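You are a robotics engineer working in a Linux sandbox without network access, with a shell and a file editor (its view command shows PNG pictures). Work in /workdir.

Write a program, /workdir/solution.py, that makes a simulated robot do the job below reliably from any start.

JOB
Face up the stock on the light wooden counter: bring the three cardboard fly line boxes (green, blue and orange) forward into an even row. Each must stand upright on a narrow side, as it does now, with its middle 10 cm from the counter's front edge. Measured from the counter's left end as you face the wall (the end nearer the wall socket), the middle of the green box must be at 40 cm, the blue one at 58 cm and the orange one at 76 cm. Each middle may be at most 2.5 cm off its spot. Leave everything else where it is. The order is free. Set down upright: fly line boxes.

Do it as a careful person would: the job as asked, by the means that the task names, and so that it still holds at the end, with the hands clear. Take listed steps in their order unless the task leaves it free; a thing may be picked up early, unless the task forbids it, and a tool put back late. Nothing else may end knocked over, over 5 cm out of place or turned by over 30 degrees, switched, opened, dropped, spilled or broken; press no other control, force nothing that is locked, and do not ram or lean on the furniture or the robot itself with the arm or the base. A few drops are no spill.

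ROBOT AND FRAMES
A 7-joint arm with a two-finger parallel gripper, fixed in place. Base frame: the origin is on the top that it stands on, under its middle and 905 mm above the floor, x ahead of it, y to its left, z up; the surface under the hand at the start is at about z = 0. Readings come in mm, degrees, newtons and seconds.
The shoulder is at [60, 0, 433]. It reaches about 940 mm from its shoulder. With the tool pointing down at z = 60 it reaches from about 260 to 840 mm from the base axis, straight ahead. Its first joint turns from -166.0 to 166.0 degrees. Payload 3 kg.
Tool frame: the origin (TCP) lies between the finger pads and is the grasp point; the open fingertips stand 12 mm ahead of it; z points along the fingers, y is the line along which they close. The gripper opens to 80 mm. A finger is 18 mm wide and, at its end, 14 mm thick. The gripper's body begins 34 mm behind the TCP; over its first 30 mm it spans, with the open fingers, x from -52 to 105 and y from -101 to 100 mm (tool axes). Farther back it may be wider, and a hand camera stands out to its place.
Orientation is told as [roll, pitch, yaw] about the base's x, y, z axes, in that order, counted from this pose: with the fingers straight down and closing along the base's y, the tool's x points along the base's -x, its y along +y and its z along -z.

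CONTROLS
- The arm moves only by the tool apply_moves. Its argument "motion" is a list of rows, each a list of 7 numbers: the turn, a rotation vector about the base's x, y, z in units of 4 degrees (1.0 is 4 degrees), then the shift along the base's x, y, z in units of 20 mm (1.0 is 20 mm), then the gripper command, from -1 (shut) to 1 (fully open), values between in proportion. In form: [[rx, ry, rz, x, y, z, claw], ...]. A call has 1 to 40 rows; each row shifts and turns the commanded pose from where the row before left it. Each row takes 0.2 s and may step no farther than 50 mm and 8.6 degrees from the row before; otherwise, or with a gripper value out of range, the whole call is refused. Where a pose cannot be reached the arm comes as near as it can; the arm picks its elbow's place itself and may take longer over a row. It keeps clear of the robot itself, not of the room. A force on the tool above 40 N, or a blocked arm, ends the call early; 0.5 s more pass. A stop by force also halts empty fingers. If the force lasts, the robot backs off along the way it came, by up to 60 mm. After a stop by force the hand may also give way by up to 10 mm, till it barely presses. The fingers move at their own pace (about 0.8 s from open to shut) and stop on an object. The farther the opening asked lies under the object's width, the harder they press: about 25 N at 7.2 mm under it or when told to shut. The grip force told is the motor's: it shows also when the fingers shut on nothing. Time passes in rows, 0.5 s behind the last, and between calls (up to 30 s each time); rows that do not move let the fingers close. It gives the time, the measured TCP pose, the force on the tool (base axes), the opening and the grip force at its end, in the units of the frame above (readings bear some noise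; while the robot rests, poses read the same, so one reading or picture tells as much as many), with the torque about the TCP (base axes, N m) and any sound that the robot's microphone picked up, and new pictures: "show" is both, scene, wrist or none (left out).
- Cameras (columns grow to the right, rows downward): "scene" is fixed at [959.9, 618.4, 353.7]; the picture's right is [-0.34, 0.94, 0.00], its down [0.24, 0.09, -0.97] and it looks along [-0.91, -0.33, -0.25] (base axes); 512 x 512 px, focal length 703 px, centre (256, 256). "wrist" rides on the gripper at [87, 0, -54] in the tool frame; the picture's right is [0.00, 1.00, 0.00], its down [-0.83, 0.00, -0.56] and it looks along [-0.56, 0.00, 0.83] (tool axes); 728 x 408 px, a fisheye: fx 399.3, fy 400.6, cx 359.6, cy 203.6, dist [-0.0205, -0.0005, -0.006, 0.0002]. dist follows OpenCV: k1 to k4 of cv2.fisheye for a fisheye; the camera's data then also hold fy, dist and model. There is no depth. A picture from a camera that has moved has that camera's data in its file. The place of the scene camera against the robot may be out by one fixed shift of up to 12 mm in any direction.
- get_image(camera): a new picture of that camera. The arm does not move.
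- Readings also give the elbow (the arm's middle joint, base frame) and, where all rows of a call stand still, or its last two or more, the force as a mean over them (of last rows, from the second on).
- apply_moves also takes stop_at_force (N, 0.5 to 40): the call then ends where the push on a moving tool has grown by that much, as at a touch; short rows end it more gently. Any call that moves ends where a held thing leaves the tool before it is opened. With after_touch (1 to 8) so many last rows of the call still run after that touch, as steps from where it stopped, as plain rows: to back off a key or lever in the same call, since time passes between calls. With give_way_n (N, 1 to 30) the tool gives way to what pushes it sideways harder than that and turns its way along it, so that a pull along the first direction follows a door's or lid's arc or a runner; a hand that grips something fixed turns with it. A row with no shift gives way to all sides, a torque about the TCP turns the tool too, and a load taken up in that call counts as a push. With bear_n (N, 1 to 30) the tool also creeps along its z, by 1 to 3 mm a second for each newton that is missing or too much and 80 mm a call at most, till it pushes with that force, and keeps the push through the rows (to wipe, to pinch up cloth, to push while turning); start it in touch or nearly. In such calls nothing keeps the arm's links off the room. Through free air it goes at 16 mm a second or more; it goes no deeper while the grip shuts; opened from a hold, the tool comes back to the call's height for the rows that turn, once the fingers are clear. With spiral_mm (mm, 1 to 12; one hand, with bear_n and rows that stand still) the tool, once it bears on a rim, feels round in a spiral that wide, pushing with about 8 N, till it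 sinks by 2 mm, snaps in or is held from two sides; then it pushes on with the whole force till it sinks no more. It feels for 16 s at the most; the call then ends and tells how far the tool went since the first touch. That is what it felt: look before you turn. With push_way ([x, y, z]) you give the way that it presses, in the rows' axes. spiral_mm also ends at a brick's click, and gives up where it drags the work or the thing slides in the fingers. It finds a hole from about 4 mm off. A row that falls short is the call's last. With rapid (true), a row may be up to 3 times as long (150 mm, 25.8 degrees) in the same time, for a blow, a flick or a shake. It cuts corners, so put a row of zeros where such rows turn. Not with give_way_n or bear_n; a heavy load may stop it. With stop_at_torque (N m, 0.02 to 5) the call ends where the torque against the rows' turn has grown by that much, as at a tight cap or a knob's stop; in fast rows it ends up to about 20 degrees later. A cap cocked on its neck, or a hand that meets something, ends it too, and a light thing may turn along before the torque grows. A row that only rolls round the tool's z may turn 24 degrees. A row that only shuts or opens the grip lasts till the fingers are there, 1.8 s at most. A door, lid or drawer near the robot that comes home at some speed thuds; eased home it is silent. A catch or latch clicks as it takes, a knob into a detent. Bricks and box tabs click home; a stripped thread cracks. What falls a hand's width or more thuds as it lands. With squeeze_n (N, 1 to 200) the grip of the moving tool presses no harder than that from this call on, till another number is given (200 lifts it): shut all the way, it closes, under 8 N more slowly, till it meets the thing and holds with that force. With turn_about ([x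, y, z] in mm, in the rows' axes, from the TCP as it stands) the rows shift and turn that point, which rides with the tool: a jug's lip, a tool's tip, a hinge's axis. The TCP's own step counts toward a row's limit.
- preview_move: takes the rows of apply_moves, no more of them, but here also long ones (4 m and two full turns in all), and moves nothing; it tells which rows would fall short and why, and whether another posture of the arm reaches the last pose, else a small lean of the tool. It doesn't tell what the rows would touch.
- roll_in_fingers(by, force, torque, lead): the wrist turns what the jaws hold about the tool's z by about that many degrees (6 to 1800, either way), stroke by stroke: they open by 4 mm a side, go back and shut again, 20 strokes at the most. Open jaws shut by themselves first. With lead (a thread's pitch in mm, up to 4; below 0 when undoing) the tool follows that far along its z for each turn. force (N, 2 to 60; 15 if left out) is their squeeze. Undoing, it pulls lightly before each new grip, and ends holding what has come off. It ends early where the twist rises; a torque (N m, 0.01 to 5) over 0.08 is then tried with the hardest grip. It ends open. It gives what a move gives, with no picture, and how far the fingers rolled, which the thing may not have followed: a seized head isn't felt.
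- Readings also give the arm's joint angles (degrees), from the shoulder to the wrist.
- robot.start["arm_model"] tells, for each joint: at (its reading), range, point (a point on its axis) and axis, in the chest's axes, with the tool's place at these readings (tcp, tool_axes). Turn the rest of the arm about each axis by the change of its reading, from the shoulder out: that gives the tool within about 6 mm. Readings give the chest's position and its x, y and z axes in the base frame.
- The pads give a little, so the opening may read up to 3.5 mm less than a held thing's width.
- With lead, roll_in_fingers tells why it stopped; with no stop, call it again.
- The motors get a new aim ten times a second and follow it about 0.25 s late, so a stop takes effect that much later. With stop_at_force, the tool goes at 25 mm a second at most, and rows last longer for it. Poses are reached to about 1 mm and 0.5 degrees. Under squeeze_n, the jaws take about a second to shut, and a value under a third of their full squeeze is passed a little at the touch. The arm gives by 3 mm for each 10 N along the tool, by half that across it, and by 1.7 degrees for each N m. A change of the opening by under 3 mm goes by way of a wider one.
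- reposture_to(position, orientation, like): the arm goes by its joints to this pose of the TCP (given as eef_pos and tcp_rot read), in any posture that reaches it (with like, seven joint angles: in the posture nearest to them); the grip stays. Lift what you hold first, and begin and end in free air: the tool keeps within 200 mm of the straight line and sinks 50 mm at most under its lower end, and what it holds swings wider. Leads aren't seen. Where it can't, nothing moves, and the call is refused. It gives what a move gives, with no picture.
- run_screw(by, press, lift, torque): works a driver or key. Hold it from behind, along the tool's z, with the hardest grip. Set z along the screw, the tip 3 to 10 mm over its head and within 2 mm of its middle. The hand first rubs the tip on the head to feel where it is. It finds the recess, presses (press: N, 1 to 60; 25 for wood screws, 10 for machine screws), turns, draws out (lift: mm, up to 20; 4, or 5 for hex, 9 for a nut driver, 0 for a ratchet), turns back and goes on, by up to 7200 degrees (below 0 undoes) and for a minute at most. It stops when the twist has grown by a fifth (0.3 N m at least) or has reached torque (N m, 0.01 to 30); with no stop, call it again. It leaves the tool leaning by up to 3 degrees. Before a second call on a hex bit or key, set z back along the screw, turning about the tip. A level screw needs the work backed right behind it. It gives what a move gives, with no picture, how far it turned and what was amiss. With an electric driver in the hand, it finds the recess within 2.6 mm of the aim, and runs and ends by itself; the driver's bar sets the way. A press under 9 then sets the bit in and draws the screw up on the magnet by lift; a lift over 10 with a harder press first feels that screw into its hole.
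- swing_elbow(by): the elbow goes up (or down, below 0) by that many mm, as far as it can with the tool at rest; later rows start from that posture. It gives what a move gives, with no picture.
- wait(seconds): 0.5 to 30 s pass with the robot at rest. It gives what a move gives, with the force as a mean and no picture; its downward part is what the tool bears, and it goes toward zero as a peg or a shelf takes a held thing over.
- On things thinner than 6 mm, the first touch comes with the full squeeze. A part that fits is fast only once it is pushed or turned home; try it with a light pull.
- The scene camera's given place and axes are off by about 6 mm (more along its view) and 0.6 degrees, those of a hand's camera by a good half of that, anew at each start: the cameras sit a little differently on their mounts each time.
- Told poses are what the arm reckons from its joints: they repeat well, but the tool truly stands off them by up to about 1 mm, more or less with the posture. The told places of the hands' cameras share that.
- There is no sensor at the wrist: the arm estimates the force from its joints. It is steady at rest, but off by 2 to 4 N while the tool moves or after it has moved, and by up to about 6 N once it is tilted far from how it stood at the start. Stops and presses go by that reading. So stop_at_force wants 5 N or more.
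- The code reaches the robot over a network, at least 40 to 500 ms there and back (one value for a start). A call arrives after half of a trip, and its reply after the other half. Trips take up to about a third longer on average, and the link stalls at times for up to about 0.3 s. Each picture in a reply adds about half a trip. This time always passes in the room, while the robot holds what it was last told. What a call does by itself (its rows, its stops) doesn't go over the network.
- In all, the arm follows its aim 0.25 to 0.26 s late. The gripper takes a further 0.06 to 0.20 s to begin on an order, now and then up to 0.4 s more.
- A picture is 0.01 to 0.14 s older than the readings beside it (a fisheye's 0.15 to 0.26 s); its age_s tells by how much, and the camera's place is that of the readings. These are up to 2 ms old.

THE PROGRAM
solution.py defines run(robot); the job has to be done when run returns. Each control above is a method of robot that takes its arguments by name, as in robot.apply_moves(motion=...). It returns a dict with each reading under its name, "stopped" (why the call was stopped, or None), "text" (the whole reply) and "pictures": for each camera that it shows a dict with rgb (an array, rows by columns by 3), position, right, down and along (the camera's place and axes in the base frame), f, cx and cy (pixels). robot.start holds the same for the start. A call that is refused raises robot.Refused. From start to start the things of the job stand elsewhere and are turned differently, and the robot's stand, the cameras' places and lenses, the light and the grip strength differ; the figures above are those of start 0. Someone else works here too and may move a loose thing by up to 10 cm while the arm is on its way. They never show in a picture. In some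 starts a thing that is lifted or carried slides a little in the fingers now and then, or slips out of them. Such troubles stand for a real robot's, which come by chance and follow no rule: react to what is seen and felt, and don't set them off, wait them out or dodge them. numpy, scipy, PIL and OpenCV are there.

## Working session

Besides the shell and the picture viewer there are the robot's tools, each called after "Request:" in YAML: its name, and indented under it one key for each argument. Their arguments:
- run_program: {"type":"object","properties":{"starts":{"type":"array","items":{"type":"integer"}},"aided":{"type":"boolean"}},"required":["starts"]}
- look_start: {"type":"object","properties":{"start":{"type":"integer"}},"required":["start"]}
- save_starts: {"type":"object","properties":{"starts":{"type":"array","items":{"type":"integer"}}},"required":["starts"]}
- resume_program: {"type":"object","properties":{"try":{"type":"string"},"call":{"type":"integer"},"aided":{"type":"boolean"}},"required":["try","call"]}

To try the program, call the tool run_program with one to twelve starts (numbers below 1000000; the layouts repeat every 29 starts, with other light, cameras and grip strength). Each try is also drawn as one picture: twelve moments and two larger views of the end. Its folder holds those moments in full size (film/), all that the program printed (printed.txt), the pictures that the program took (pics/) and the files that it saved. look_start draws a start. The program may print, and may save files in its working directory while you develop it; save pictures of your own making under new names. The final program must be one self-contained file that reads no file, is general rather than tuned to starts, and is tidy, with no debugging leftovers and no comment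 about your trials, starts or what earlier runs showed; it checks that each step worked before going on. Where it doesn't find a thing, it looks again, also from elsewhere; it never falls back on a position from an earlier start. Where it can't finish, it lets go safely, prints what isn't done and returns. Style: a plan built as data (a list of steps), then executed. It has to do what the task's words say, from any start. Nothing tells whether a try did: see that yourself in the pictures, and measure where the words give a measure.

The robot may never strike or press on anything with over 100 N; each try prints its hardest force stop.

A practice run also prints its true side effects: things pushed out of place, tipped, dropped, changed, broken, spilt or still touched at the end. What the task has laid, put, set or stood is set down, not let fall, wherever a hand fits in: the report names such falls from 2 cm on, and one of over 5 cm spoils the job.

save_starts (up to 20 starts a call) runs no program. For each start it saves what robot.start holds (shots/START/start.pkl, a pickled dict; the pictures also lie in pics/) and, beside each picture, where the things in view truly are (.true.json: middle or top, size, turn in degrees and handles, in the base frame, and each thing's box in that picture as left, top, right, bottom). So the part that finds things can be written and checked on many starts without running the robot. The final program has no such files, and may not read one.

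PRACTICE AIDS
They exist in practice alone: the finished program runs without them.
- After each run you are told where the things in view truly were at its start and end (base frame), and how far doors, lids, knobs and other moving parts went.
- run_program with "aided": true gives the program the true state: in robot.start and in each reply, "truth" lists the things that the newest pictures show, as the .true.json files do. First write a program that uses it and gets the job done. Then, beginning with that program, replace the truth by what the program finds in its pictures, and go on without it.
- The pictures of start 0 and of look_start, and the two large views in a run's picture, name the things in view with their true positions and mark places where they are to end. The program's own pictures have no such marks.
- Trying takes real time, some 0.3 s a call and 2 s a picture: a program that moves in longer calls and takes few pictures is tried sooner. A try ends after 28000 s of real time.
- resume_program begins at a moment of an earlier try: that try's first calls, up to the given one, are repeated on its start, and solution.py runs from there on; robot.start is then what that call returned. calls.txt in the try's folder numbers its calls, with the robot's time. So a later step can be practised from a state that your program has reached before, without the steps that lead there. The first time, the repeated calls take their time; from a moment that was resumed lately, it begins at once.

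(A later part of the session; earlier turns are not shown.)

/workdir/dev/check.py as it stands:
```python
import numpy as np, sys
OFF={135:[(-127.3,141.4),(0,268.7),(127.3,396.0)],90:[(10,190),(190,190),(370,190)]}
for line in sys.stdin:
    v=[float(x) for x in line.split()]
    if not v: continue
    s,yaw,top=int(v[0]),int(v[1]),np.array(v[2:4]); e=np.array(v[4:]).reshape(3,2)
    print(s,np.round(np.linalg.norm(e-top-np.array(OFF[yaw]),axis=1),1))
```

View /workdir/dev/look2920.png

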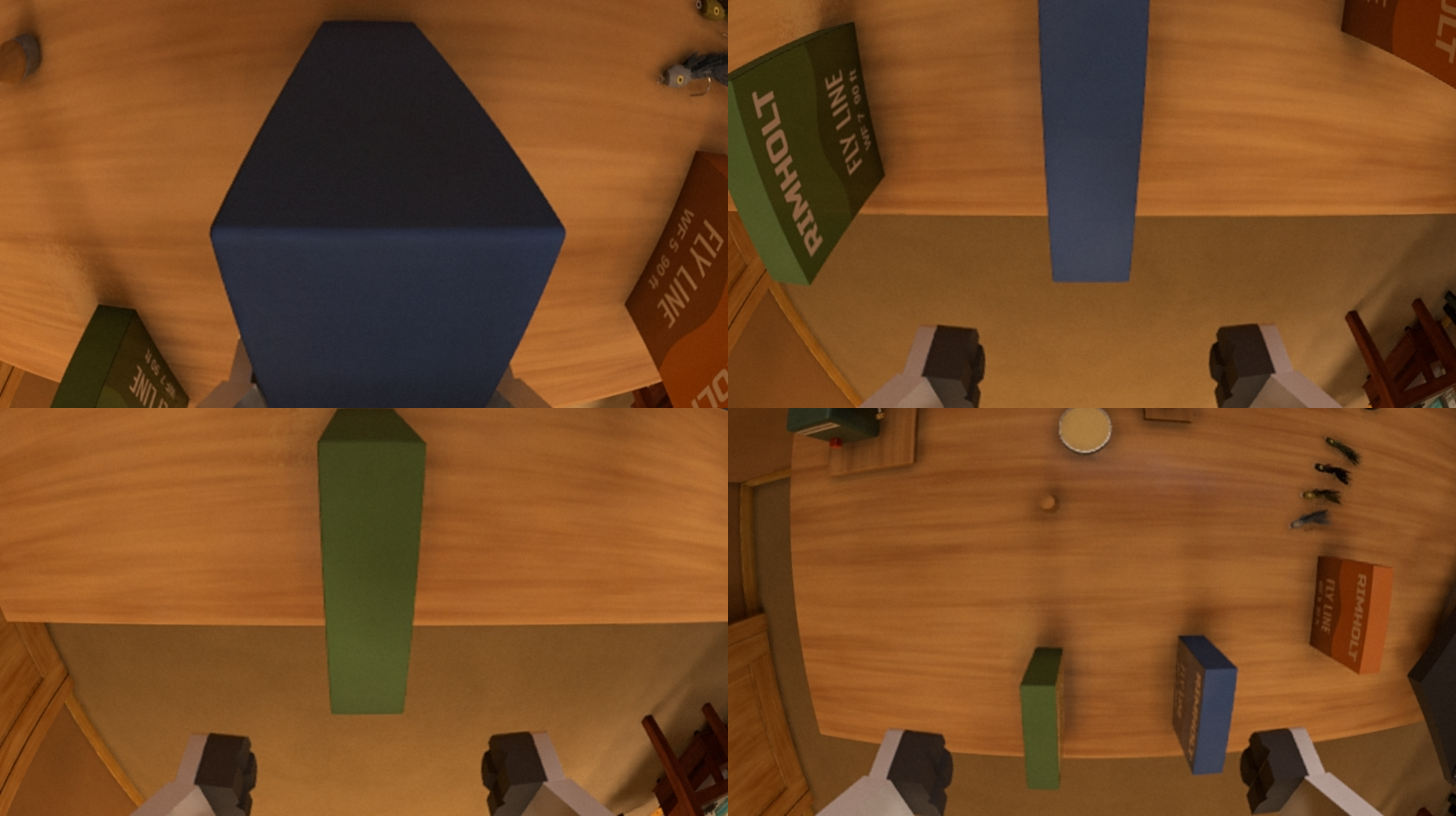

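Request:
run_program:
  starts: [2924,2925,2926,2927,2928,58009,58015,58021,58006,58017,58026,58024]

```text
start 2924: the program ran to its end; ended at 91 s after 67 calls; force stops 0; side effects: none; picture: runs/024_start2924/film.png
truly, at the start (base frame, mm): WF 5 fly line box middle [341.0, -107.0, 63.0], turned 90.0 degrees; rigging counter top [350.0, -160.0, 0.0], turned 90.0 degrees; WF 6 fly line box middle [544.0, -118.0, 63.0], turned 90.0 degrees; WF 7 fly line box middle [660.0, 27.0, 63.0], turned 90.0 degrees; streamer fly middle [332.0, -204.0, 5.0], turned -164.0 degrees; felt dauber middle [670.0, -210.0, 27.0], turned 90.0 degrees; streamer fly middle [312.0, -240.0, 5.0], turned -176.0 degrees; notched rod rest middle [530.0, -350.0, 58.0], turned 90.0 degrees; ferrule wax tin middle [630.0, -300.0, 8.0], turned 180.0 degrees; streamer fly middle [292.0, -275.0, 5.0], turned 172.0 degrees; streamer fly middle [272.0, -311.0, 5.0], turned 160.0 degrees; tippet spool middle [435.0, -408.0, 6.0], turned -149.0 degrees
truly, at the end (base frame, mm): WF 5 fly line box middle [360.0, 32.0, 63.0], turned 90.0 degrees; rigging counter top [350.0, -160.0, 0.0], turned 90.0 degrees; WF 6 fly line box middle [541.0, 30.0, 63.0], turned 90.0 degrees; WF 7 fly line box middle [720.0, 31.0, 63.0], turned 90.0 degrees; streamer fly middle [332.0, -204.0, 5.0], turned -164.0 degrees; streamer fly middle [312.0, -240.0, 5.0], turned -176.0 degrees; notched rod rest middle [530.0, -350.0, 58.0], turned 90.0 degrees
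truly, parts that move: first chuck thumbscrew turns from 0 (shut) to 3600 (open) degrees: 0 at the start, 0 to 0 on the way, 0 at the end; third chuck thumbscrew turns from 0 (shut) to 3600 (open) degrees: -0 at the start, -0 to -0 on the way, -0 at the end
Done: the green box stands 2 mm from its spot.
Done: the blue box stands 1 mm from its spot.
Done: the orange box stands 1 mm from its spot.

start 2925: the program ran to its end; ended at 96 s after 65 calls; force stops 0; side effects: none; picture: runs/024_start2925/film.png
truly, at the start (base frame, mm): WF 5 fly line box middle [351.0, 223.0, 63.0], turned 135.0 degrees; WF 6 fly line box middle [562.0, 383.0, 63.0], turned 135.0 degrees; WF 7 fly line box middle [598.0, 500.0, 63.0], turned 135.0 degrees; streamer fly middle [429.0, 140.0, 5.0], turned -119.0 degrees; streamer fly middle [440.0, 101.0, 5.0], turned -131.0 degrees; streamer fly middle [451.0, 62.0, 5.0], turned -143.0 degrees; felt dauber middle [672.0, 375.0, 27.0], turned 135.0 degrees; streamer fly middle [462.0, 23.0, 5.0], turned -155.0 degrees; notched rod rest middle [672.0, 177.0, 58.0], turned 135.0 degrees; ferrule wax tin middle [708.0, 284.0, 8.0], turned -135.0 degrees
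truly, at the end (base frame, mm): WF 5 fly line box middle [271.0, 312.0, 63.0], turned 135.0 degrees; rigging counter top [396.0, 170.0, 0.0], turned 135.0 degrees; WF 6 fly line box middle [396.0, 441.0, 63.0], turned 135.0 degrees; WF 7 fly line box middle [524.0, 566.0, 63.0], turned 135.0 degrees; streamer fly middle [429.0, 140.0, 5.0], turned -119.0 degrees; streamer fly middle [440.0, 101.0, 5.0], turned -131.0 degrees; streamer fly middle [451.0, 62.0, 5.0], turned -143.0 degrees; notched rod rest middle [672.0, 177.0, 58.0], turned 135.0 degrees
truly, parts that move: first chuck thumbscrew turns from 0 (shut) to 3600 (open) degrees: 0 at the start, 0 to 0 on the way, 0 at the end; third chuck thumbscrew turns from 0 (shut) to 3600 (open) degrees: -0 at the start, -0 to -0 on the way, -0 at the end; third thumbscrew shank slides from 0 (shut) to 10 (open) mm: -0 at the start, -0 to -0 on the way, -0 at the end; turner chuck turns from 0 (shut) to 360 (open) degrees: 0 at the start, 0 to 0 on the way, 0 at the end; second chuck thumbscrew turns from 0 (shut) to 3600 (open) degrees: -0 at the start, -0 to -0 on the way, -0 at the end; rod turner switch slides from 0 (shut) to 16 (open) mm: -0 at the start, -0 to -0 on the way, -0 at the end
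Done: the green box stands 1 mm from its spot.
Done: the blue box stands 3 mm from its spot.
Done: the orange box stands 1 mm from its spot.

start 2926: the program ran to its end; ended at 125 s after 67 calls; force stops 0; side effects: none; picture: runs/024_start2926/film.png
truly, at the start (base frame, mm): WF 5 fly line box middle [464.0, -32.0, 63.0], turned 90.0 degrees; rigging counter top [450.0, -110.0, 0.0], turned 90.0 degrees; WF 6 fly line box middle [712.0, -111.0, 63.0], turned 90.0 degrees; WF 7 fly line box middle [783.0, -31.0, 63.0], turned 90.0 degrees; streamer fly middle [456.0, -154.0, 5.0], turned -164.0 degrees; streamer fly middle [436.0, -190.0, 5.0], turned -176.0 degrees; streamer fly middle [416.0, -225.0, 5.0], turned 172.0 degrees; streamer fly middle [396.0, -261.0, 5.0], turned 160.0 degrees; notched rod rest middle [654.0, -300.0, 58.0], turned 90.0 degrees; tippet spool middle [484.0, -362.0, 6.0], turned -166.0 degrees; tippet spool middle [559.0, -358.0, 6.0], turned -149.0 degrees; tippet spool middle [409.0, -366.0, 6.0], turned 177.0 degrees; tippet spool middle [334.0, -370.0, 6.0], turned 160.0 degrees; ferrule wax tin middle [754.0, -250.0, 8.0], turned -180.0 degrees; felt dauber middle [794.0, -160.0, 27.0], turned 90.0 degrees
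truly, at the end (base frame, mm): WF 5 fly line box middle [458.0, 77.0, 63.0], turned 90.0 degrees; rigging counter top [450.0, -110.0, 0.0], turned 90.0 degrees; WF 6 fly line box middle [637.0, 78.0, 63.0], turned 90.0 degrees; WF 7 fly line box middle [818.0, 79.0, 63.0], turned 90.0 degrees; streamer fly middle [456.0, -154.0, 5.0], turned -164.0 degrees; streamer fly middle [436.0, -190.0, 5.0], turned -176.0 degrees; streamer fly middle [416.0, -225.0, 5.0], turned 172.0 degrees; notched rod rest middle [654.0, -300.0, 58.0], turned 90.0 degrees
truly, parts that move: first chuck thumbscrew turns from 0 (shut) to 3600 (open) degrees: 0 at the start, 0 to 0 on the way, 0 at the end; third chuck thumbscrew turns from 0 (shut) to 3600 (open) degrees: -0 at the start, -0 to -0 on the way, -0 at the end; third thumbscrew shank slides from 0 (shut) to 10 (open) mm: -0 at the start, -0 to -0 on the way, -0 at the end; turner chuck turns from 0 (shut) to 360 (open) degrees: 0 at the start, 0 to 0 on the way, 0 at the end; second chuck thumbscrew turns from 0 (shut) to 3600 (open) degrees: -0 at the start, -0 to -0 on the way, -0 at the end; rod turner switch slides from 0 (shut) to 16 (open) mm: -0 at the start, -0 to -0 on the way, -0 at the end
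Done: the green box stands 0 mm from its spot.
Done: the blue box stands 1 mm from its spot.
Done: the orange box stands 1 mm from its spot.

start 2927: the program ran to its end; ended at 99 s after 69 calls; force stops 0; side effects: none; picture: runs/024_start2927/film.png
truly, at the start (base frame, mm): WF 5 fly line box middle [333.0, 213.0, 63.0], turned 135.0 degrees; rigging counter top [396.0, 170.0, 0.0], turned 135.0 degrees; WF 6 fly line box middle [527.0, 330.0, 63.0], turned 135.0 degrees; WF 7 fly line box middle [585.0, 442.0, 63.0], turned 135.0 degrees; tippet spool middle [566.0, -17.0, 6.0], turned -121.0 degrees; tippet spool middle [616.0, 39.0, 6.0], turned -104.0 degrees; tippet spool middle [515.0, -73.0, 6.0], turned -138.0 degrees; streamer fly middle [432.0, -8.0, 5.0], turned -155.0 degrees; notched rod rest middle [642.0, 147.0, 58.0], turned 135.0 degrees; streamer fly middle [421.0, 32.0, 5.0], turned -143.0 degrees; tippet spool middle [465.0, -129.0, 6.0], turned -155.0 degrees; streamer fly middle [410.0, 71.0, 5.0], turned -131.0 degrees; streamer fly middle [399.0, 110.0, 5.0], turned -119.0 degrees; ferrule wax tin middle [677.0, 253.0, 8.0], turned -135.0 degrees; rod turner plug middle [897.0, 206.0, 175.0], turned -135.0 degrees; felt dauber middle [642.0, 345.0, 27.0], turned 135.0 degrees
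truly, at the end (base frame, mm): WF 5 fly line box middle [270.0, 309.0, 63.0], turned 135.0 degrees; rigging counter top [396.0, 170.0, 0.0], turned 135.0 degrees; WF 6 fly line box middle [396.0, 438.0, 63.0], turned 135.0 degrees; WF 7 fly line box middle [524.0, 564.0, 63.0], turned 135.0 degrees; streamer fly middle [399.0, 110.0, 5.0], turned -119.0 degrees; streamer fly middle [410.0, 71.0, 5.0], turned -131.0 degrees; notched rod rest middle [642.0, 147.0, 58.0], turned 135.0 degrees; felt dauber middle [642.0, 345.0, 27.0], turned 135.0 degrees
truly, parts that move: first chuck thumbscrew turns from 0 (shut) to 3600 (open) degrees: 0 at the start, 0 to 0 on the way, 0 at the end; third chuck thumbscrew turns from 0 (shut) to 3600 (open) degrees: -0 at the start, -0 to -0 on the way, -0 at the end; third thumbscrew shank slides from 0 (shut) to 10 (open) mm: -0 at the start, -0 to -0 on the way, -0 at the end; turner chuck turns from 0 (shut) to 360 (open) degrees: 0 at the start, 0 to 0 on the way, 0 at the end; second chuck thumbscrew turns from 0 (shut) to 3600 (open) degrees: -0 at the start, -0 to -0 on the way, -0 at the end; rod turner switch slides from 0 (shut) to 16 (open) mm: -0 at the start, -0 to -0 on the way, -0 at the end
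Done: the green box stands 1 mm from its spot.
Done: the blue box stands 1 mm from its spot.
Done: the orange box stands 0 mm from its spot.

start 2928: the program ran to its end; ended at 122 s after 69 calls; force stops 0; side effects: none; picture: runs/024_start2928/film.png
truly, at the start (base frame, mm): WF 5 fly line box middle [366.0, 221.0, 63.0], turned 135.0 degrees; rigging counter top [431.0, 205.0, 0.0], turned 135.0 degrees; WF 6 fly line box middle [495.0, 376.0, 63.0], turned 135.0 degrees; WF 7 fly line box middle [601.0, 516.0, 63.0], turned 135.0 degrees; streamer fly middle [468.0, 179.0, 5.0], turned -119.0 degrees; streamer fly middle [479.0, 140.0, 5.0], turned -131.0 degrees; streamer fly middle [490.0, 101.0, 5.0], turned -143.0 degrees; notched rod rest middle [711.0, 216.0, 58.0], turned 135.0 degrees; streamer fly middle [501.0, 62.0, 5.0], turned -155.0 degrees; tippet spool middle [685.0, 108.0, 6.0], turned -104.0 degrees; tippet spool middle [635.0, 52.0, 6.0], turned -121.0 degrees; felt dauber middle [711.0, 414.0, 27.0], turned 135.0 degrees; ferrule wax tin middle [747.0, 322.0, 8.0], turned -135.0 degrees; tippet spool middle [585.0, -4.0, 6.0], turned -138.0 degrees; tippet spool middle [535.0, -59.0, 6.0], turned -155.0 degrees; rod turner plug middle [932.0, 242.0, 175.0], turned -135.0 degrees
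truly, at the end (base frame, mm): WF 5 fly line box middle [303.0, 343.0, 63.0], turned 135.0 degrees; rigging counter top [431.0, 205.0, 0.0], turned 135.0 degrees; WF 6 fly line box middle [430.0, 470.0, 63.0], turned 135.0 degrees; WF 7 fly line box middle [559.0, 598.0, 63.0], turned 135.0 degrees; streamer fly middle [468.0, 179.0, 5.0], turned -119.0 degrees; streamer fly middle [479.0, 140.0, 5.0], turned -131.0 degrees; streamer fly middle [490.0, 101.0, 5.0], turned -143.0 degrees
truly, parts that move: spray bottle trigger turns from 0 (shut) to 20 (open) degrees: -0 at the start, -0 to -0 on the way, -0 at the end; first chuck thumbscrew turns from 0 (shut) to 3600 (open) degrees: 0 at the start, 0 to 0 on the way, 0 at the end; third chuck thumbscrew turns from 0 (shut) to 3600 (open) degrees: -0 at the start, -0 to -0 on the way, -0 at the end; third thumbscrew shank slides from 0 (shut) to 10 (open) mm: -0 at the start, -0 to -0 on the way, -0 at the end; turner chuck turns from 0 (shut) to 360 (open) degrees: 0 at the start, 0 to 0 on the way, 0 at the end; second chuck thumbscrew turns from 0 (shut) to 3600 (open) degrees: -0 at the start, -0 to -0 on the way, -0 at the end; rod turner switch slides from 0 (shut) to 16 (open) mm: -0 at the start, -0 to -0 on the way, -0 at the end
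Done: the green box stands 1 mm from its spot.
Done: the blue box stands 1 mm from its spot.
Done: the orange box stands 2 mm from its spot.

start 58009: the program ran to its end; ended at 158 s after 88 calls; force stops 0; side effects: none; picture: runs/024_start58009/film.png
truly, at the start (base frame, mm): WF 5 fly line box middle [379.0, 273.0, 63.0], turned 135.0 degrees; rigging counter top [361.0, 205.0, 0.0], turned 135.0 degrees; WF 6 fly line box middle [513.0, 407.0, 63.0], turned 135.0 degrees; WF 7 fly line box middle [603.0, 583.0, 63.0], turned 135.0 degrees; streamer fly middle [372.0, 154.0, 5.0], turned -119.0 degrees; felt dauber middle [615.0, 389.0, 27.0], turned 135.0 degrees; streamer fly middle [383.0, 115.0, 5.0], turned -131.0 degrees; streamer fly middle [394.0, 75.0, 5.0], turned -143.0 degrees; ferrule wax tin middle [651.0, 297.0, 8.0], turned -135.0 degrees; notched rod rest middle [615.0, 191.0, 58.0], turned 135.0 degrees; streamer fly middle [405.0, 36.0, 5.0], turned -155.0 degrees
truly, at the end (base frame, mm): WF 5 fly line box middle [233.0, 342.0, 63.0], turned 135.0 degrees; rigging counter top [361.0, 205.0, 0.0], turned 135.0 degrees; WF 6 fly line box middle [359.0, 470.0, 63.0], turned 135.0 degrees; WF 7 fly line box middle [483.0, 596.0, 63.0], turned 135.0 degrees; streamer fly middle [372.0, 154.0, 5.0], turned -119.0 degrees; streamer fly middle [383.0, 115.0, 5.0], turned -131.0 degrees; notched rod rest middle [615.0, 191.0, 58.0], turned 135.0 degrees; felt dauber middle [615.0, 389.0, 27.0], turned 135.0 degrees
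truly, parts that move: first chuck thumbscrew turns from 0 (shut) to 3600 (open) degrees: 0 at the start, 0 to 0 on the way, 0 at the end; third chuck thumbscrew turns from 0 (shut) to 3600 (open) degrees: -0 at the start, -0 to -0 on the way, -0 at the end; third thumbscrew shank slides from 0 (shut) to 10 (open) mm: -0 at the start, -0 to -0 on the way, -0 at the end; turner chuck turns from 0 (shut) to 360 (open) degrees: 0 at the start, 0 to 0 on the way, 0 at the end; rod turner switch slides from 0 (shut) to 16 (open) mm: -0 at the start, -0 to -0 on the way, -0 at the end; second chuck thumbscrew turns from 0 (shut) to 3600 (open) degrees: -0 at the start, -0 to -0 on the way, -0 at the end
Setback: the blue box slid in the fingers.
Done: the green box stands 5 mm from its spot.
Done: the blue box stands 2 mm from its spot.
Done: the orange box stands 2 mm from its spot.

start 58015: the program ran to its end; ended at 126 s after 88 calls; force stops 0; side effects: none; picture: runs/024_start58015/film.png
truly, at the start (base frame, mm): WF 5 fly line box middle [356.0, 295.0, 63.0], turned 135.0 degrees; rigging counter top [361.0, 205.0, 0.0], turned 135.0 degrees; WF 6 fly line box middle [559.0, 383.0, 63.0], turned 135.0 degrees; WF 7 fly line box middle [606.0, 583.0, 63.0], turned 135.0 degrees
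truly, at the end (base frame, mm): WF 5 fly line box middle [232.0, 343.0, 63.0], turned 135.0 degrees; rigging counter top [361.0, 205.0, 0.0], turned 135.0 degrees; WF 6 fly line box middle [360.0, 471.0, 63.0], turned 135.0 degrees; WF 7 fly line box middle [487.0, 596.0, 63.0], turned 135.0 degrees; streamer fly middle [370.0, 152.0, 5.0], turned -119.0 degrees; streamer fly middle [381.0, 113.0, 5.0], turned -131.0 degrees; notched rod rest middle [613.0, 189.0, 58.0], turned 135.0 degrees; felt dauber middle [613.0, 387.0, 27.0], turned 135.0 degrees
truly, parts that move: first chuck thumbscrew turns from 0 (shut) to 3600 (open) degrees: 0 at the start, 0 to 0 on the way, 0 at the end; third chuck thumbscrew turns from 0 (shut) to 3600 (open) degrees: -0 at the start, -0 to -0 on the way, -0 at the end; third thumbscrew shank slides from 0 (shut) to 10 (open) mm: -0 at the start, -0 to -0 on the way, -0 at the end; turner chuck turns from 0 (shut) to 360 (open) degrees: 0 at the start, 0 to 0 on the way, 0 at the end; rod turner switch slides from 0 (shut) to 16 (open) mm: -0 at the start, -0 to -0 on the way, -0 at the end; second chuck thumbscrew turns from 0 (shut) to 3600 (open) degrees: -0 at the start, -0 to -0 on the way, -0 at the end
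Setback: the orange box slid in the fingers.
Done: the green box stands 3 mm from its spot.
Done: the blue box stands 2 mm from its spot.
Done: the orange box stands 3 mm from its spot.

start 58021: the program ran to its end; ended at 149 s after 89 calls; force stops 0; side effects: none; picture: runs/024_start58021/film.png
truly, at the start (base frame, mm): WF 5 fly line box middle [292.0, 139.0, 63.0], turned 135.0 degrees; rigging counter top [361.0, 134.0, 0.0], turned 135.0 degrees; WF 6 fly line box middle [433.0, 230.0, 63.0], turned 135.0 degrees; WF 7 fly line box middle [551.0, 504.0, 63.0], turned 135.0 degrees; notched rod rest middle [603.0, 108.0, 58.0], turned 135.0 degrees; streamer fly middle [360.0, 71.0, 5.0], turned -119.0 degrees; felt dauber middle [603.0, 306.0, 27.0], turned 135.0 degrees; ferrule wax tin middle [639.0, 214.0, 8.0], turned -135.0 degrees; streamer fly middle [371.0, 32.0, 5.0], turned -131.0 degrees; streamer fly middle [382.0, -7.0, 5.0], turned -143.0 degrees; tippet spool middle [577.0, 0.0, 6.0], turned -104.0 degrees; streamer fly middle [393.0, -47.0, 5.0], turned -155.0 degrees; tippet spool middle [527.0, -56.0, 6.0], turned -121.0 degrees; tippet spool middle [477.0, -112.0, 6.0], turned -138.0 degrees; rod turner plug middle [861.0, 171.0, 175.0], turned -135.0 degrees; tippet spool middle [426.0, -168.0, 6.0], turned -155.0 degrees
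truly, at the end (base frame, mm): WF 5 fly line box middle [234.0, 273.0, 63.0], turned 135.0 degrees; rigging counter top [361.0, 134.0, 0.0], turned 135.0 degrees; WF 6 fly line box middle [360.0, 402.0, 63.0], turned 135.0 degrees; WF 7 fly line box middle [487.0, 530.0, 63.0], turned 135.0 degrees; streamer fly middle [360.0, 71.0, 5.0], turned -119.0 degrees; notched rod rest middle [603.0, 108.0, 58.0], turned 135.0 degrees; felt dauber middle [603.0, 306.0, 27.0], turned 135.0 degrees; streamer fly middle [371.0, 32.0, 5.0], turned -131.0 degrees
truly, parts that move: first chuck thumbscrew turns from 0 (shut) to 3600 (open) degrees: 0 at the start, 0 to 0 on the way, 0 at the end; third chuck thumbscrew turns from 0 (shut) to 3600 (open) degrees: -0 at the start, -0 to -0 on the way, -0 at the end; third thumbscrew shank slides from 0 (shut) to 10 (open) mm: -0 at the start, -0 to -0 on the way, -0 at the end; turner chuck turns from 0 (shut) to 360 (open) degrees: 0 at the start, 0 to 0 on the way, 0 at the end; rod turner switch slides from 0 (shut) to 16 (open) mm: -0 at the start, -0 to -0 on the way, -0 at the end; second chuck thumbscrew turns from 0 (shut) to 3600 (open) degrees: -0 at the start, -0 to -0 on the way, -0 at the end; spray bottle trigger turns from 0 (shut) to 20 (open) degrees: -0 at the start, -0 to -0 on the way, -0 at the end
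Setback: the green box slid in the fingers.
Done: the green box stands 2 mm from its spot.
Done: the blue box stands 1 mm from its spot.
Done: the orange box stands 1 mm from its spot.

start 58006: the program ran to its end; ended at 122 s after 79 calls; force stops 0; side effects: none; picture: runs/024_start58006/film.png
truly, at the start (base frame, mm): WF 5 fly line box middle [395.0, 218.0, 63.0], turned 135.0 degrees; rigging counter top [361.0, 134.0, 0.0], turned 135.0 degrees; WF 6 fly line box middle [448.0, 243.0, 63.0], turned 135.0 degrees; WF 7 fly line box middle [554.0, 412.0, 63.0], turned 135.0 degrees; notched rod rest middle [639.0, 144.0, 58.0], turned 135.0 degrees; streamer fly middle [407.0, 68.0, 5.0], turned -131.0 degrees; streamer fly middle [396.0, 107.0, 5.0], turned -119.0 degrees; streamer fly middle [418.0, 29.0, 5.0], turned -143.0 degrees; tippet spool middle [613.0, 36.0, 6.0], turned -104.0 degrees; tippet spool middle [563.0, -20.0, 6.0], turned -121.0 degrees; streamer fly middle [429.0, -10.0, 5.0], turned -155.0 degrees; tippet spool middle [513.0, -76.0, 6.0], turned -138.0 degrees; ferrule wax tin middle [675.0, 250.0, 8.0], turned -135.0 degrees; tippet spool middle [462.0, -132.0, 6.0], turned -155.0 degrees; rod turner plug middle [861.0, 171.0, 175.0], turned -135.0 degrees; felt dauber middle [639.0, 342.0, 27.0], turned 135.0 degrees
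truly, at the end (base frame, mm): WF 5 fly line box middle [235.0, 273.0, 63.0], turned 135.0 degrees; rigging counter top [361.0, 134.0, 0.0], turned 135.0 degrees; WF 6 fly line box middle [361.0, 401.0, 63.0], turned 135.0 degrees; WF 7 fly line box middle [489.0, 528.0, 63.0], turned 135.0 degrees; streamer fly middle [396.0, 107.0, 5.0], turned -119.0 degrees; streamer fly middle [407.0, 68.0, 5.0], turned -131.0 degrees; streamer fly middle [418.0, 29.0, 5.0], turned -143.0 degrees; notched rod rest middle [639.0, 144.0, 58.0], turned 135.0 degrees
truly, parts that move: first chuck thumbscrew turns from 0 (shut) to 3600 (open) degrees: 0 at the start, 0 to 0 on the way, 0 at the end; third chuck thumbscrew turns from 0 (shut) to 3600 (open) degrees: -0 at the start, -0 to -0 on the way, -0 at the end; third thumbscrew shank slides from 0 (shut) to 10 (open) mm: -0 at the start, -0 to -0 on the way, -0 at the end; turner chuck turns from 0 (shut) to 360 (open) degrees: 0 at the start, 0 to 0 on the way, 0 at the end; second chuck thumbscrew turns from 0 (shut) to 3600 (open) degrees: -0 at the start, -0 to -0 on the way, -0 at the end; rod turner switch slides from 0 (shut) to 16 (open) mm: -0 at the start, -0 to -0 on the way, -0 at the end
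Done: the green box stands 2 mm from its spot.
Done: the blue box stands 0 mm from its spot.
Done: the orange box stands 2 mm from its spot.

start 58017: the program ran to its end; ended at 95 s after 68 calls; force stops 0; side effects: none; picture: runs/024_start58017/film.png
truly, at the start (base frame, mm): WF 5 fly line box middle [452.0, 230.0, 63.0], turned 135.0 degrees; rigging counter top [396.0, 170.0, 0.0], turned 135.0 degrees; WF 6 fly line box middle [503.0, 276.0, 63.0], turned 135.0 degrees; WF 7 fly line box middle [588.0, 495.0, 63.0], turned 135.0 degrees; tippet spool middle [571.0, -12.0, 6.0], turned -121.0 degrees; tippet spool middle [520.0, -68.0, 6.0], turned -138.0 degrees; streamer fly middle [437.0, -3.0, 5.0], turned -155.0 degrees; tippet spool middle [621.0, 44.0, 6.0], turned -104.0 degrees; streamer fly middle [426.0, 37.0, 5.0], turned -143.0 degrees; streamer fly middle [415.0, 76.0, 5.0], turned -131.0 degrees; notched rod rest middle [647.0, 152.0, 58.0], turned 135.0 degrees; tippet spool middle [470.0, -124.0, 6.0], turned -155.0 degrees; streamer fly middle [404.0, 115.0, 5.0], turned -119.0 degrees; spray bottle trigger middle [266.0, -255.0, 225.0], turned to -0.0 degrees (shut 0.0, open 20.0); ferrule wax tin middle [682.0, 258.0, 8.0], turned -135.0 degrees; rod turner plug middle [897.0, 206.0, 175.0], turned -135.0 degrees
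truly, at the end (base frame, mm): WF 5 fly line box middle [271.0, 310.0, 63.0], turned 135.0 degrees; rigging counter top [396.0, 170.0, 0.0], turned 135.0 degrees; WF 6 fly line box middle [397.0, 436.0, 63.0], turned 135.0 degrees; WF 7 fly line box middle [523.0, 564.0, 63.0], turned 135.0 degrees; streamer fly middle [404.0, 115.0, 5.0], turned -119.0 degrees; streamer fly middle [415.0, 76.0, 5.0], turned -131.0 degrees; notched rod rest middle [647.0, 152.0, 58.0], turned 135.0 degrees; felt dauber middle [647.0, 350.0, 27.0], turned 135.0 degrees
truly, parts that move: spray bottle trigger turns from 0 (shut) to 20 (open) degrees: -0 at the start, -0 to -0 on the way, -0 at the end; first chuck thumbscrew turns from 0 (shut) to 3600 (open) degrees: 0 at the start, 0 to 0 on the way, 0 at the end; third chuck thumbscrew turns from 0 (shut) to 3600 (open) degrees: -0 at the start, -0 to -0 on the way, -0 at the end; third thumbscrew shank slides from 0 (shut) to 10 (open) mm: -0 at the start, -0 to -0 on the way, -0 at the end; turner chuck turns from 0 (shut) to 360 (open) degrees: 0 at the start, 0 to 0 on the way, 0 at the end; second chuck thumbscrew turns from 0 (shut) to 3600 (open) degrees: -0 at the start, -0 to -0 on the way, -0 at the end; rod turner switch slides from 0 (shut) to 16 (open) mm: -0 at the start, -0 to -0 on the way, -0 at the end
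Done: the green box stands 1 mm from its spot.
Done: the blue box stands 1 mm from its spot.
Done: the orange box stands 2 mm from its spot.

start 58026: the program ran to its end; ended at 97 s after 68 calls; force stops 0; side effects: none; picture: runs/024_start58026/film.png
truly, at the start (base frame, mm): WF 5 fly line box middle [464.0, -32.0, 63.0], turned 90.0 degrees; rigging counter top [450.0, -110.0, 0.0], turned 90.0 degrees; WF 6 fly line box middle [712.0, -111.0, 63.0], turned 90.0 degrees; WF 7 fly line box middle [783.0, -31.0, 63.0], turned 90.0 degrees
truly, at the end (base frame, mm): WF 5 fly line box middle [461.0, 79.0, 63.0], turned 90.0 degrees; rigging counter top [450.0, -110.0, 0.0], turned 90.0 degrees; WF 6 fly line box middle [639.0, 81.0, 63.0], turned 90.0 degrees; WF 7 fly line box middle [819.0, 78.0, 63.0], turned 90.0 degrees; streamer fly middle [456.0, -154.0, 5.0], turned -164.0 degrees; streamer fly middle [436.0, -190.0, 5.0], turned -176.0 degrees; streamer fly middle [416.0, -225.0, 5.0], turned 172.0 degrees; notched rod rest middle [654.0, -300.0, 58.0], turned 90.0 degrees
truly, parts that move: first chuck thumbscrew turns from 0 (shut) to 3600 (open) degrees: 0 at the start, 0 to 0 on the way, 0 at the end; third chuck thumbscrew turns from 0 (shut) to 3600 (open) degrees: -0 at the start, -0 to -0 on the way, -0 at the end; turner chuck turns from 0 (shut) to 360 (open) degrees: 0 at the start, 0 to 0 on the way, 0 at the end; third thumbscrew shank slides from 0 (shut) to 10 (open) mm: -0 at the start, -0 to -0 on the way, -0 at the end; second chuck thumbscrew turns from 0 (shut) to 3600 (open) degrees: -0 at the start, -0 to -0 on the way, -0 at the end; rod turner switch slides from 0 (shut) to 16 (open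) mm: -0 at the start, -0 to -0 on the way, -0 at the end
Done: the green box stands 0 mm from its spot.
Done: the blue box stands 3 mm from its spot.
Done: the orange box stands 1 mm from its spot.

start 58024: the program ran to its end; ended at 102 s after 65 calls; force stops 0; side effects: none; picture: runs/024_start58024/film.png
truly, at the start (base frame, mm): WF 5 fly line box middle [341.0, -107.0, 63.0], turned 90.0 degrees; rigging counter top [350.0, -160.0, 0.0], turned 90.0 degrees; WF 6 fly line box middle [544.0, -118.0, 63.0], turned 90.0 degrees; WF 7 fly line box middle [660.0, 27.0, 63.0], turned 90.0 degrees; streamer fly middle [332.0, -204.0, 5.0], turned -164.0 degrees; streamer fly middle [312.0, -240.0, 5.0], turned -176.0 degrees; streamer fly middle [292.0, -275.0, 5.0], turned 172.0 degrees; streamer fly middle [272.0, -311.0, 5.0], turned 160.0 degrees; notched rod rest middle [530.0, -350.0, 58.0], turned 90.0 degrees; tippet spool middle [360.0, -412.0, 6.0], turned -166.0 degrees; tippet spool middle [435.0, -408.0, 6.0], turned -149.0 degrees; tippet spool middle [285.0, -416.0, 6.0], turned 177.0 degrees; tippet spool middle [210.0, -420.0, 6.0], turned 160.0 degrees; ferrule wax tin middle [630.0, -300.0, 8.0], turned -180.0 degrees; felt dauber middle [670.0, -210.0, 27.0], turned 90.0 degrees
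truly, at the end (base frame, mm): WF 5 fly line box middle [360.0, 31.0, 63.0], turned 90.0 degrees; rigging counter top [350.0, -160.0, 0.0], turned 90.0 degrees; WF 6 fly line box middle [540.0, 29.0, 63.0], turned 90.0 degrees; WF 7 fly line box middle [720.0, 30.0, 63.0], turned 90.0 degrees; streamer fly middle [332.0, -204.0, 5.0], turned -164.0 degrees; streamer fly middle [312.0, -240.0, 5.0], turned -176.0 degrees; notched rod rest middle [530.0, -350.0, 58.0], turned 90.0 degrees
truly, parts that move: first chuck thumbscrew turns from 0 (shut) to 3600 (open) degrees: 0 at the start, 0 to 0 on the way, 0 at the end; third chuck thumbscrew turns from 0 (shut) to 3600 (open) degrees: -0 at the start, -0 to -0 on the way, -0 at the end; third thumbscrew shank slides from 0 (shut) to 10 (open) mm: -0 at the start, -0 to -0 on the way, -0 at the end
Done: the green box stands 1 mm from its spot.
Done: the blue box stands 1 mm from its spot.
Done: the orange box stands 2 mm from its spot.
```

```bash
cd /workdir && python3 dev/check.py <<'EOF'
2924 90 350 -160 360 32 541 30 720 31
2925 135 396 170 271 312 396 441 524 566
2926 90 450 -110 458 77 637 78 818 79
2927 135 396 170 270 309 396 438 524 564
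2928 135 431 205 303 343 430 470 559 598
58009 135 361 205 233 342 359 470 483 596
58015 135 361 205 232 343 360 471 487 596
58021 135 361 134 234 273 360 402 487 530
58006 135 361 134 235 273 361 401 489 528
58017 135 396 170 271 310 397 436 523 564
58026 90 450 -110 461 79 639 81 819 78
58024 90 350 -160 360 31 540 29 720 30
EOF
echo "tries with a slide:" $(grep -l "slid in" runs/02[234]_*/printed.txt | wc -l)
cat runs/02[234]_*/printed.txt | grep Setback | sed -E 's/(green|blue|orange)/X/' | sort | uniq -c
cat runs/02[234]_*/printed.txt | grep -c "Not done"
cmp solution.py runs/024_start58024/solution.py && echo same file
```

```text
2924 [2. 1. 1.]
2925 [2.4 2.3 0.7]
2926 [3.6 3.6 2.2]
2927 [2.7 0.7 2.1]
2928 [3.5 3.8 3.1]
58009 [4.5 4.2 7.3]
58015 [3.8 2.9 5.2]
58021 [2.4 1.2 1.3]
58006 [2.7 1.7 2.1]
58017 [2.7 2.9 2. ]
58026 [1.4 1.4 2.2]
58024 [1. 1. 0.]
tries with a slide: 13
      1 Setback: the X box is not where it was expected.
     16 Setback: the X box slid in the fingers.
0
same file
```

View /workdir/runs/024_start58009/film.png

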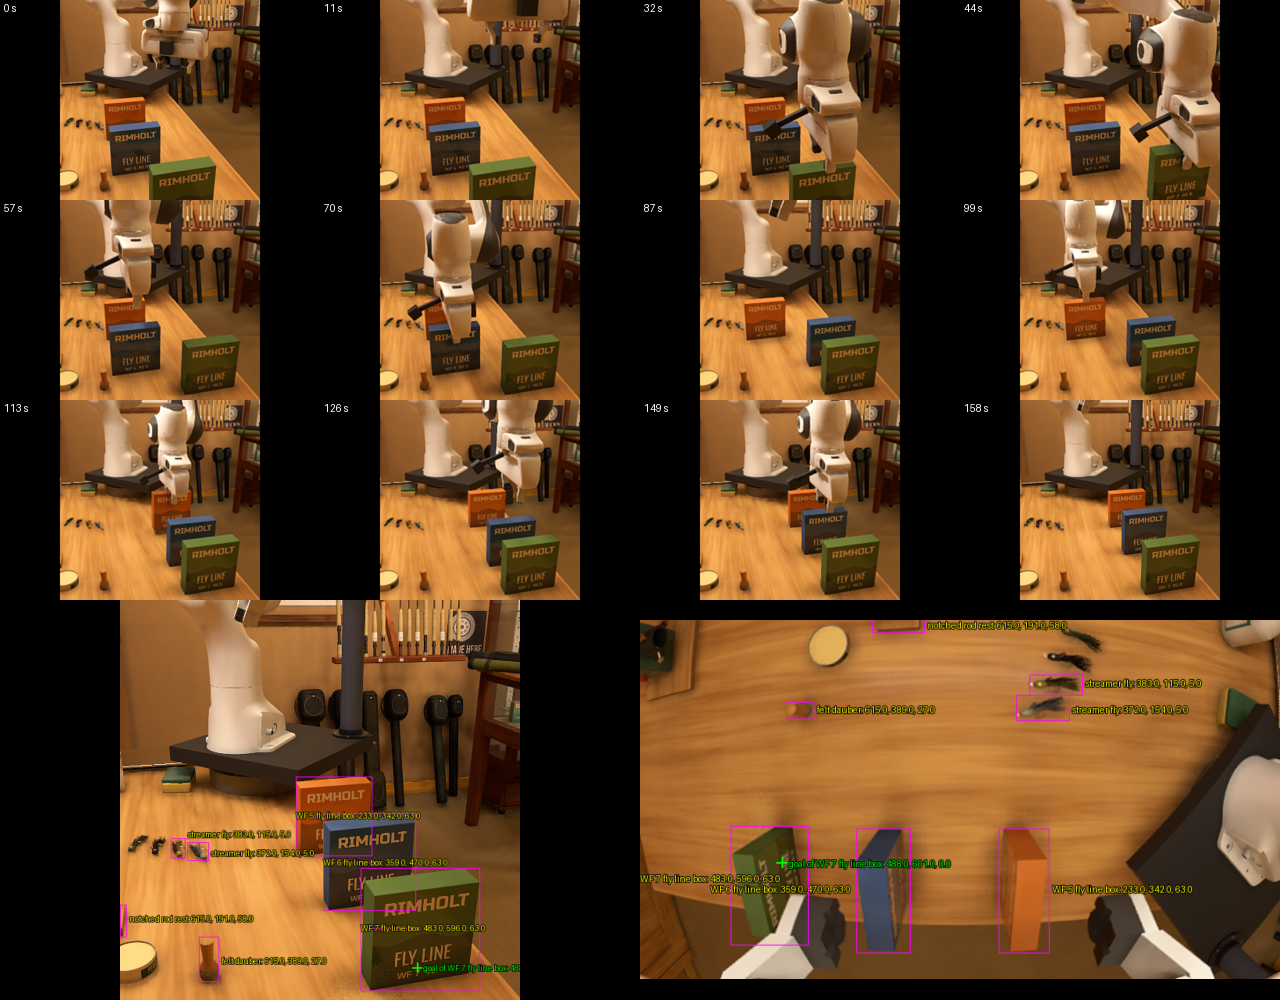

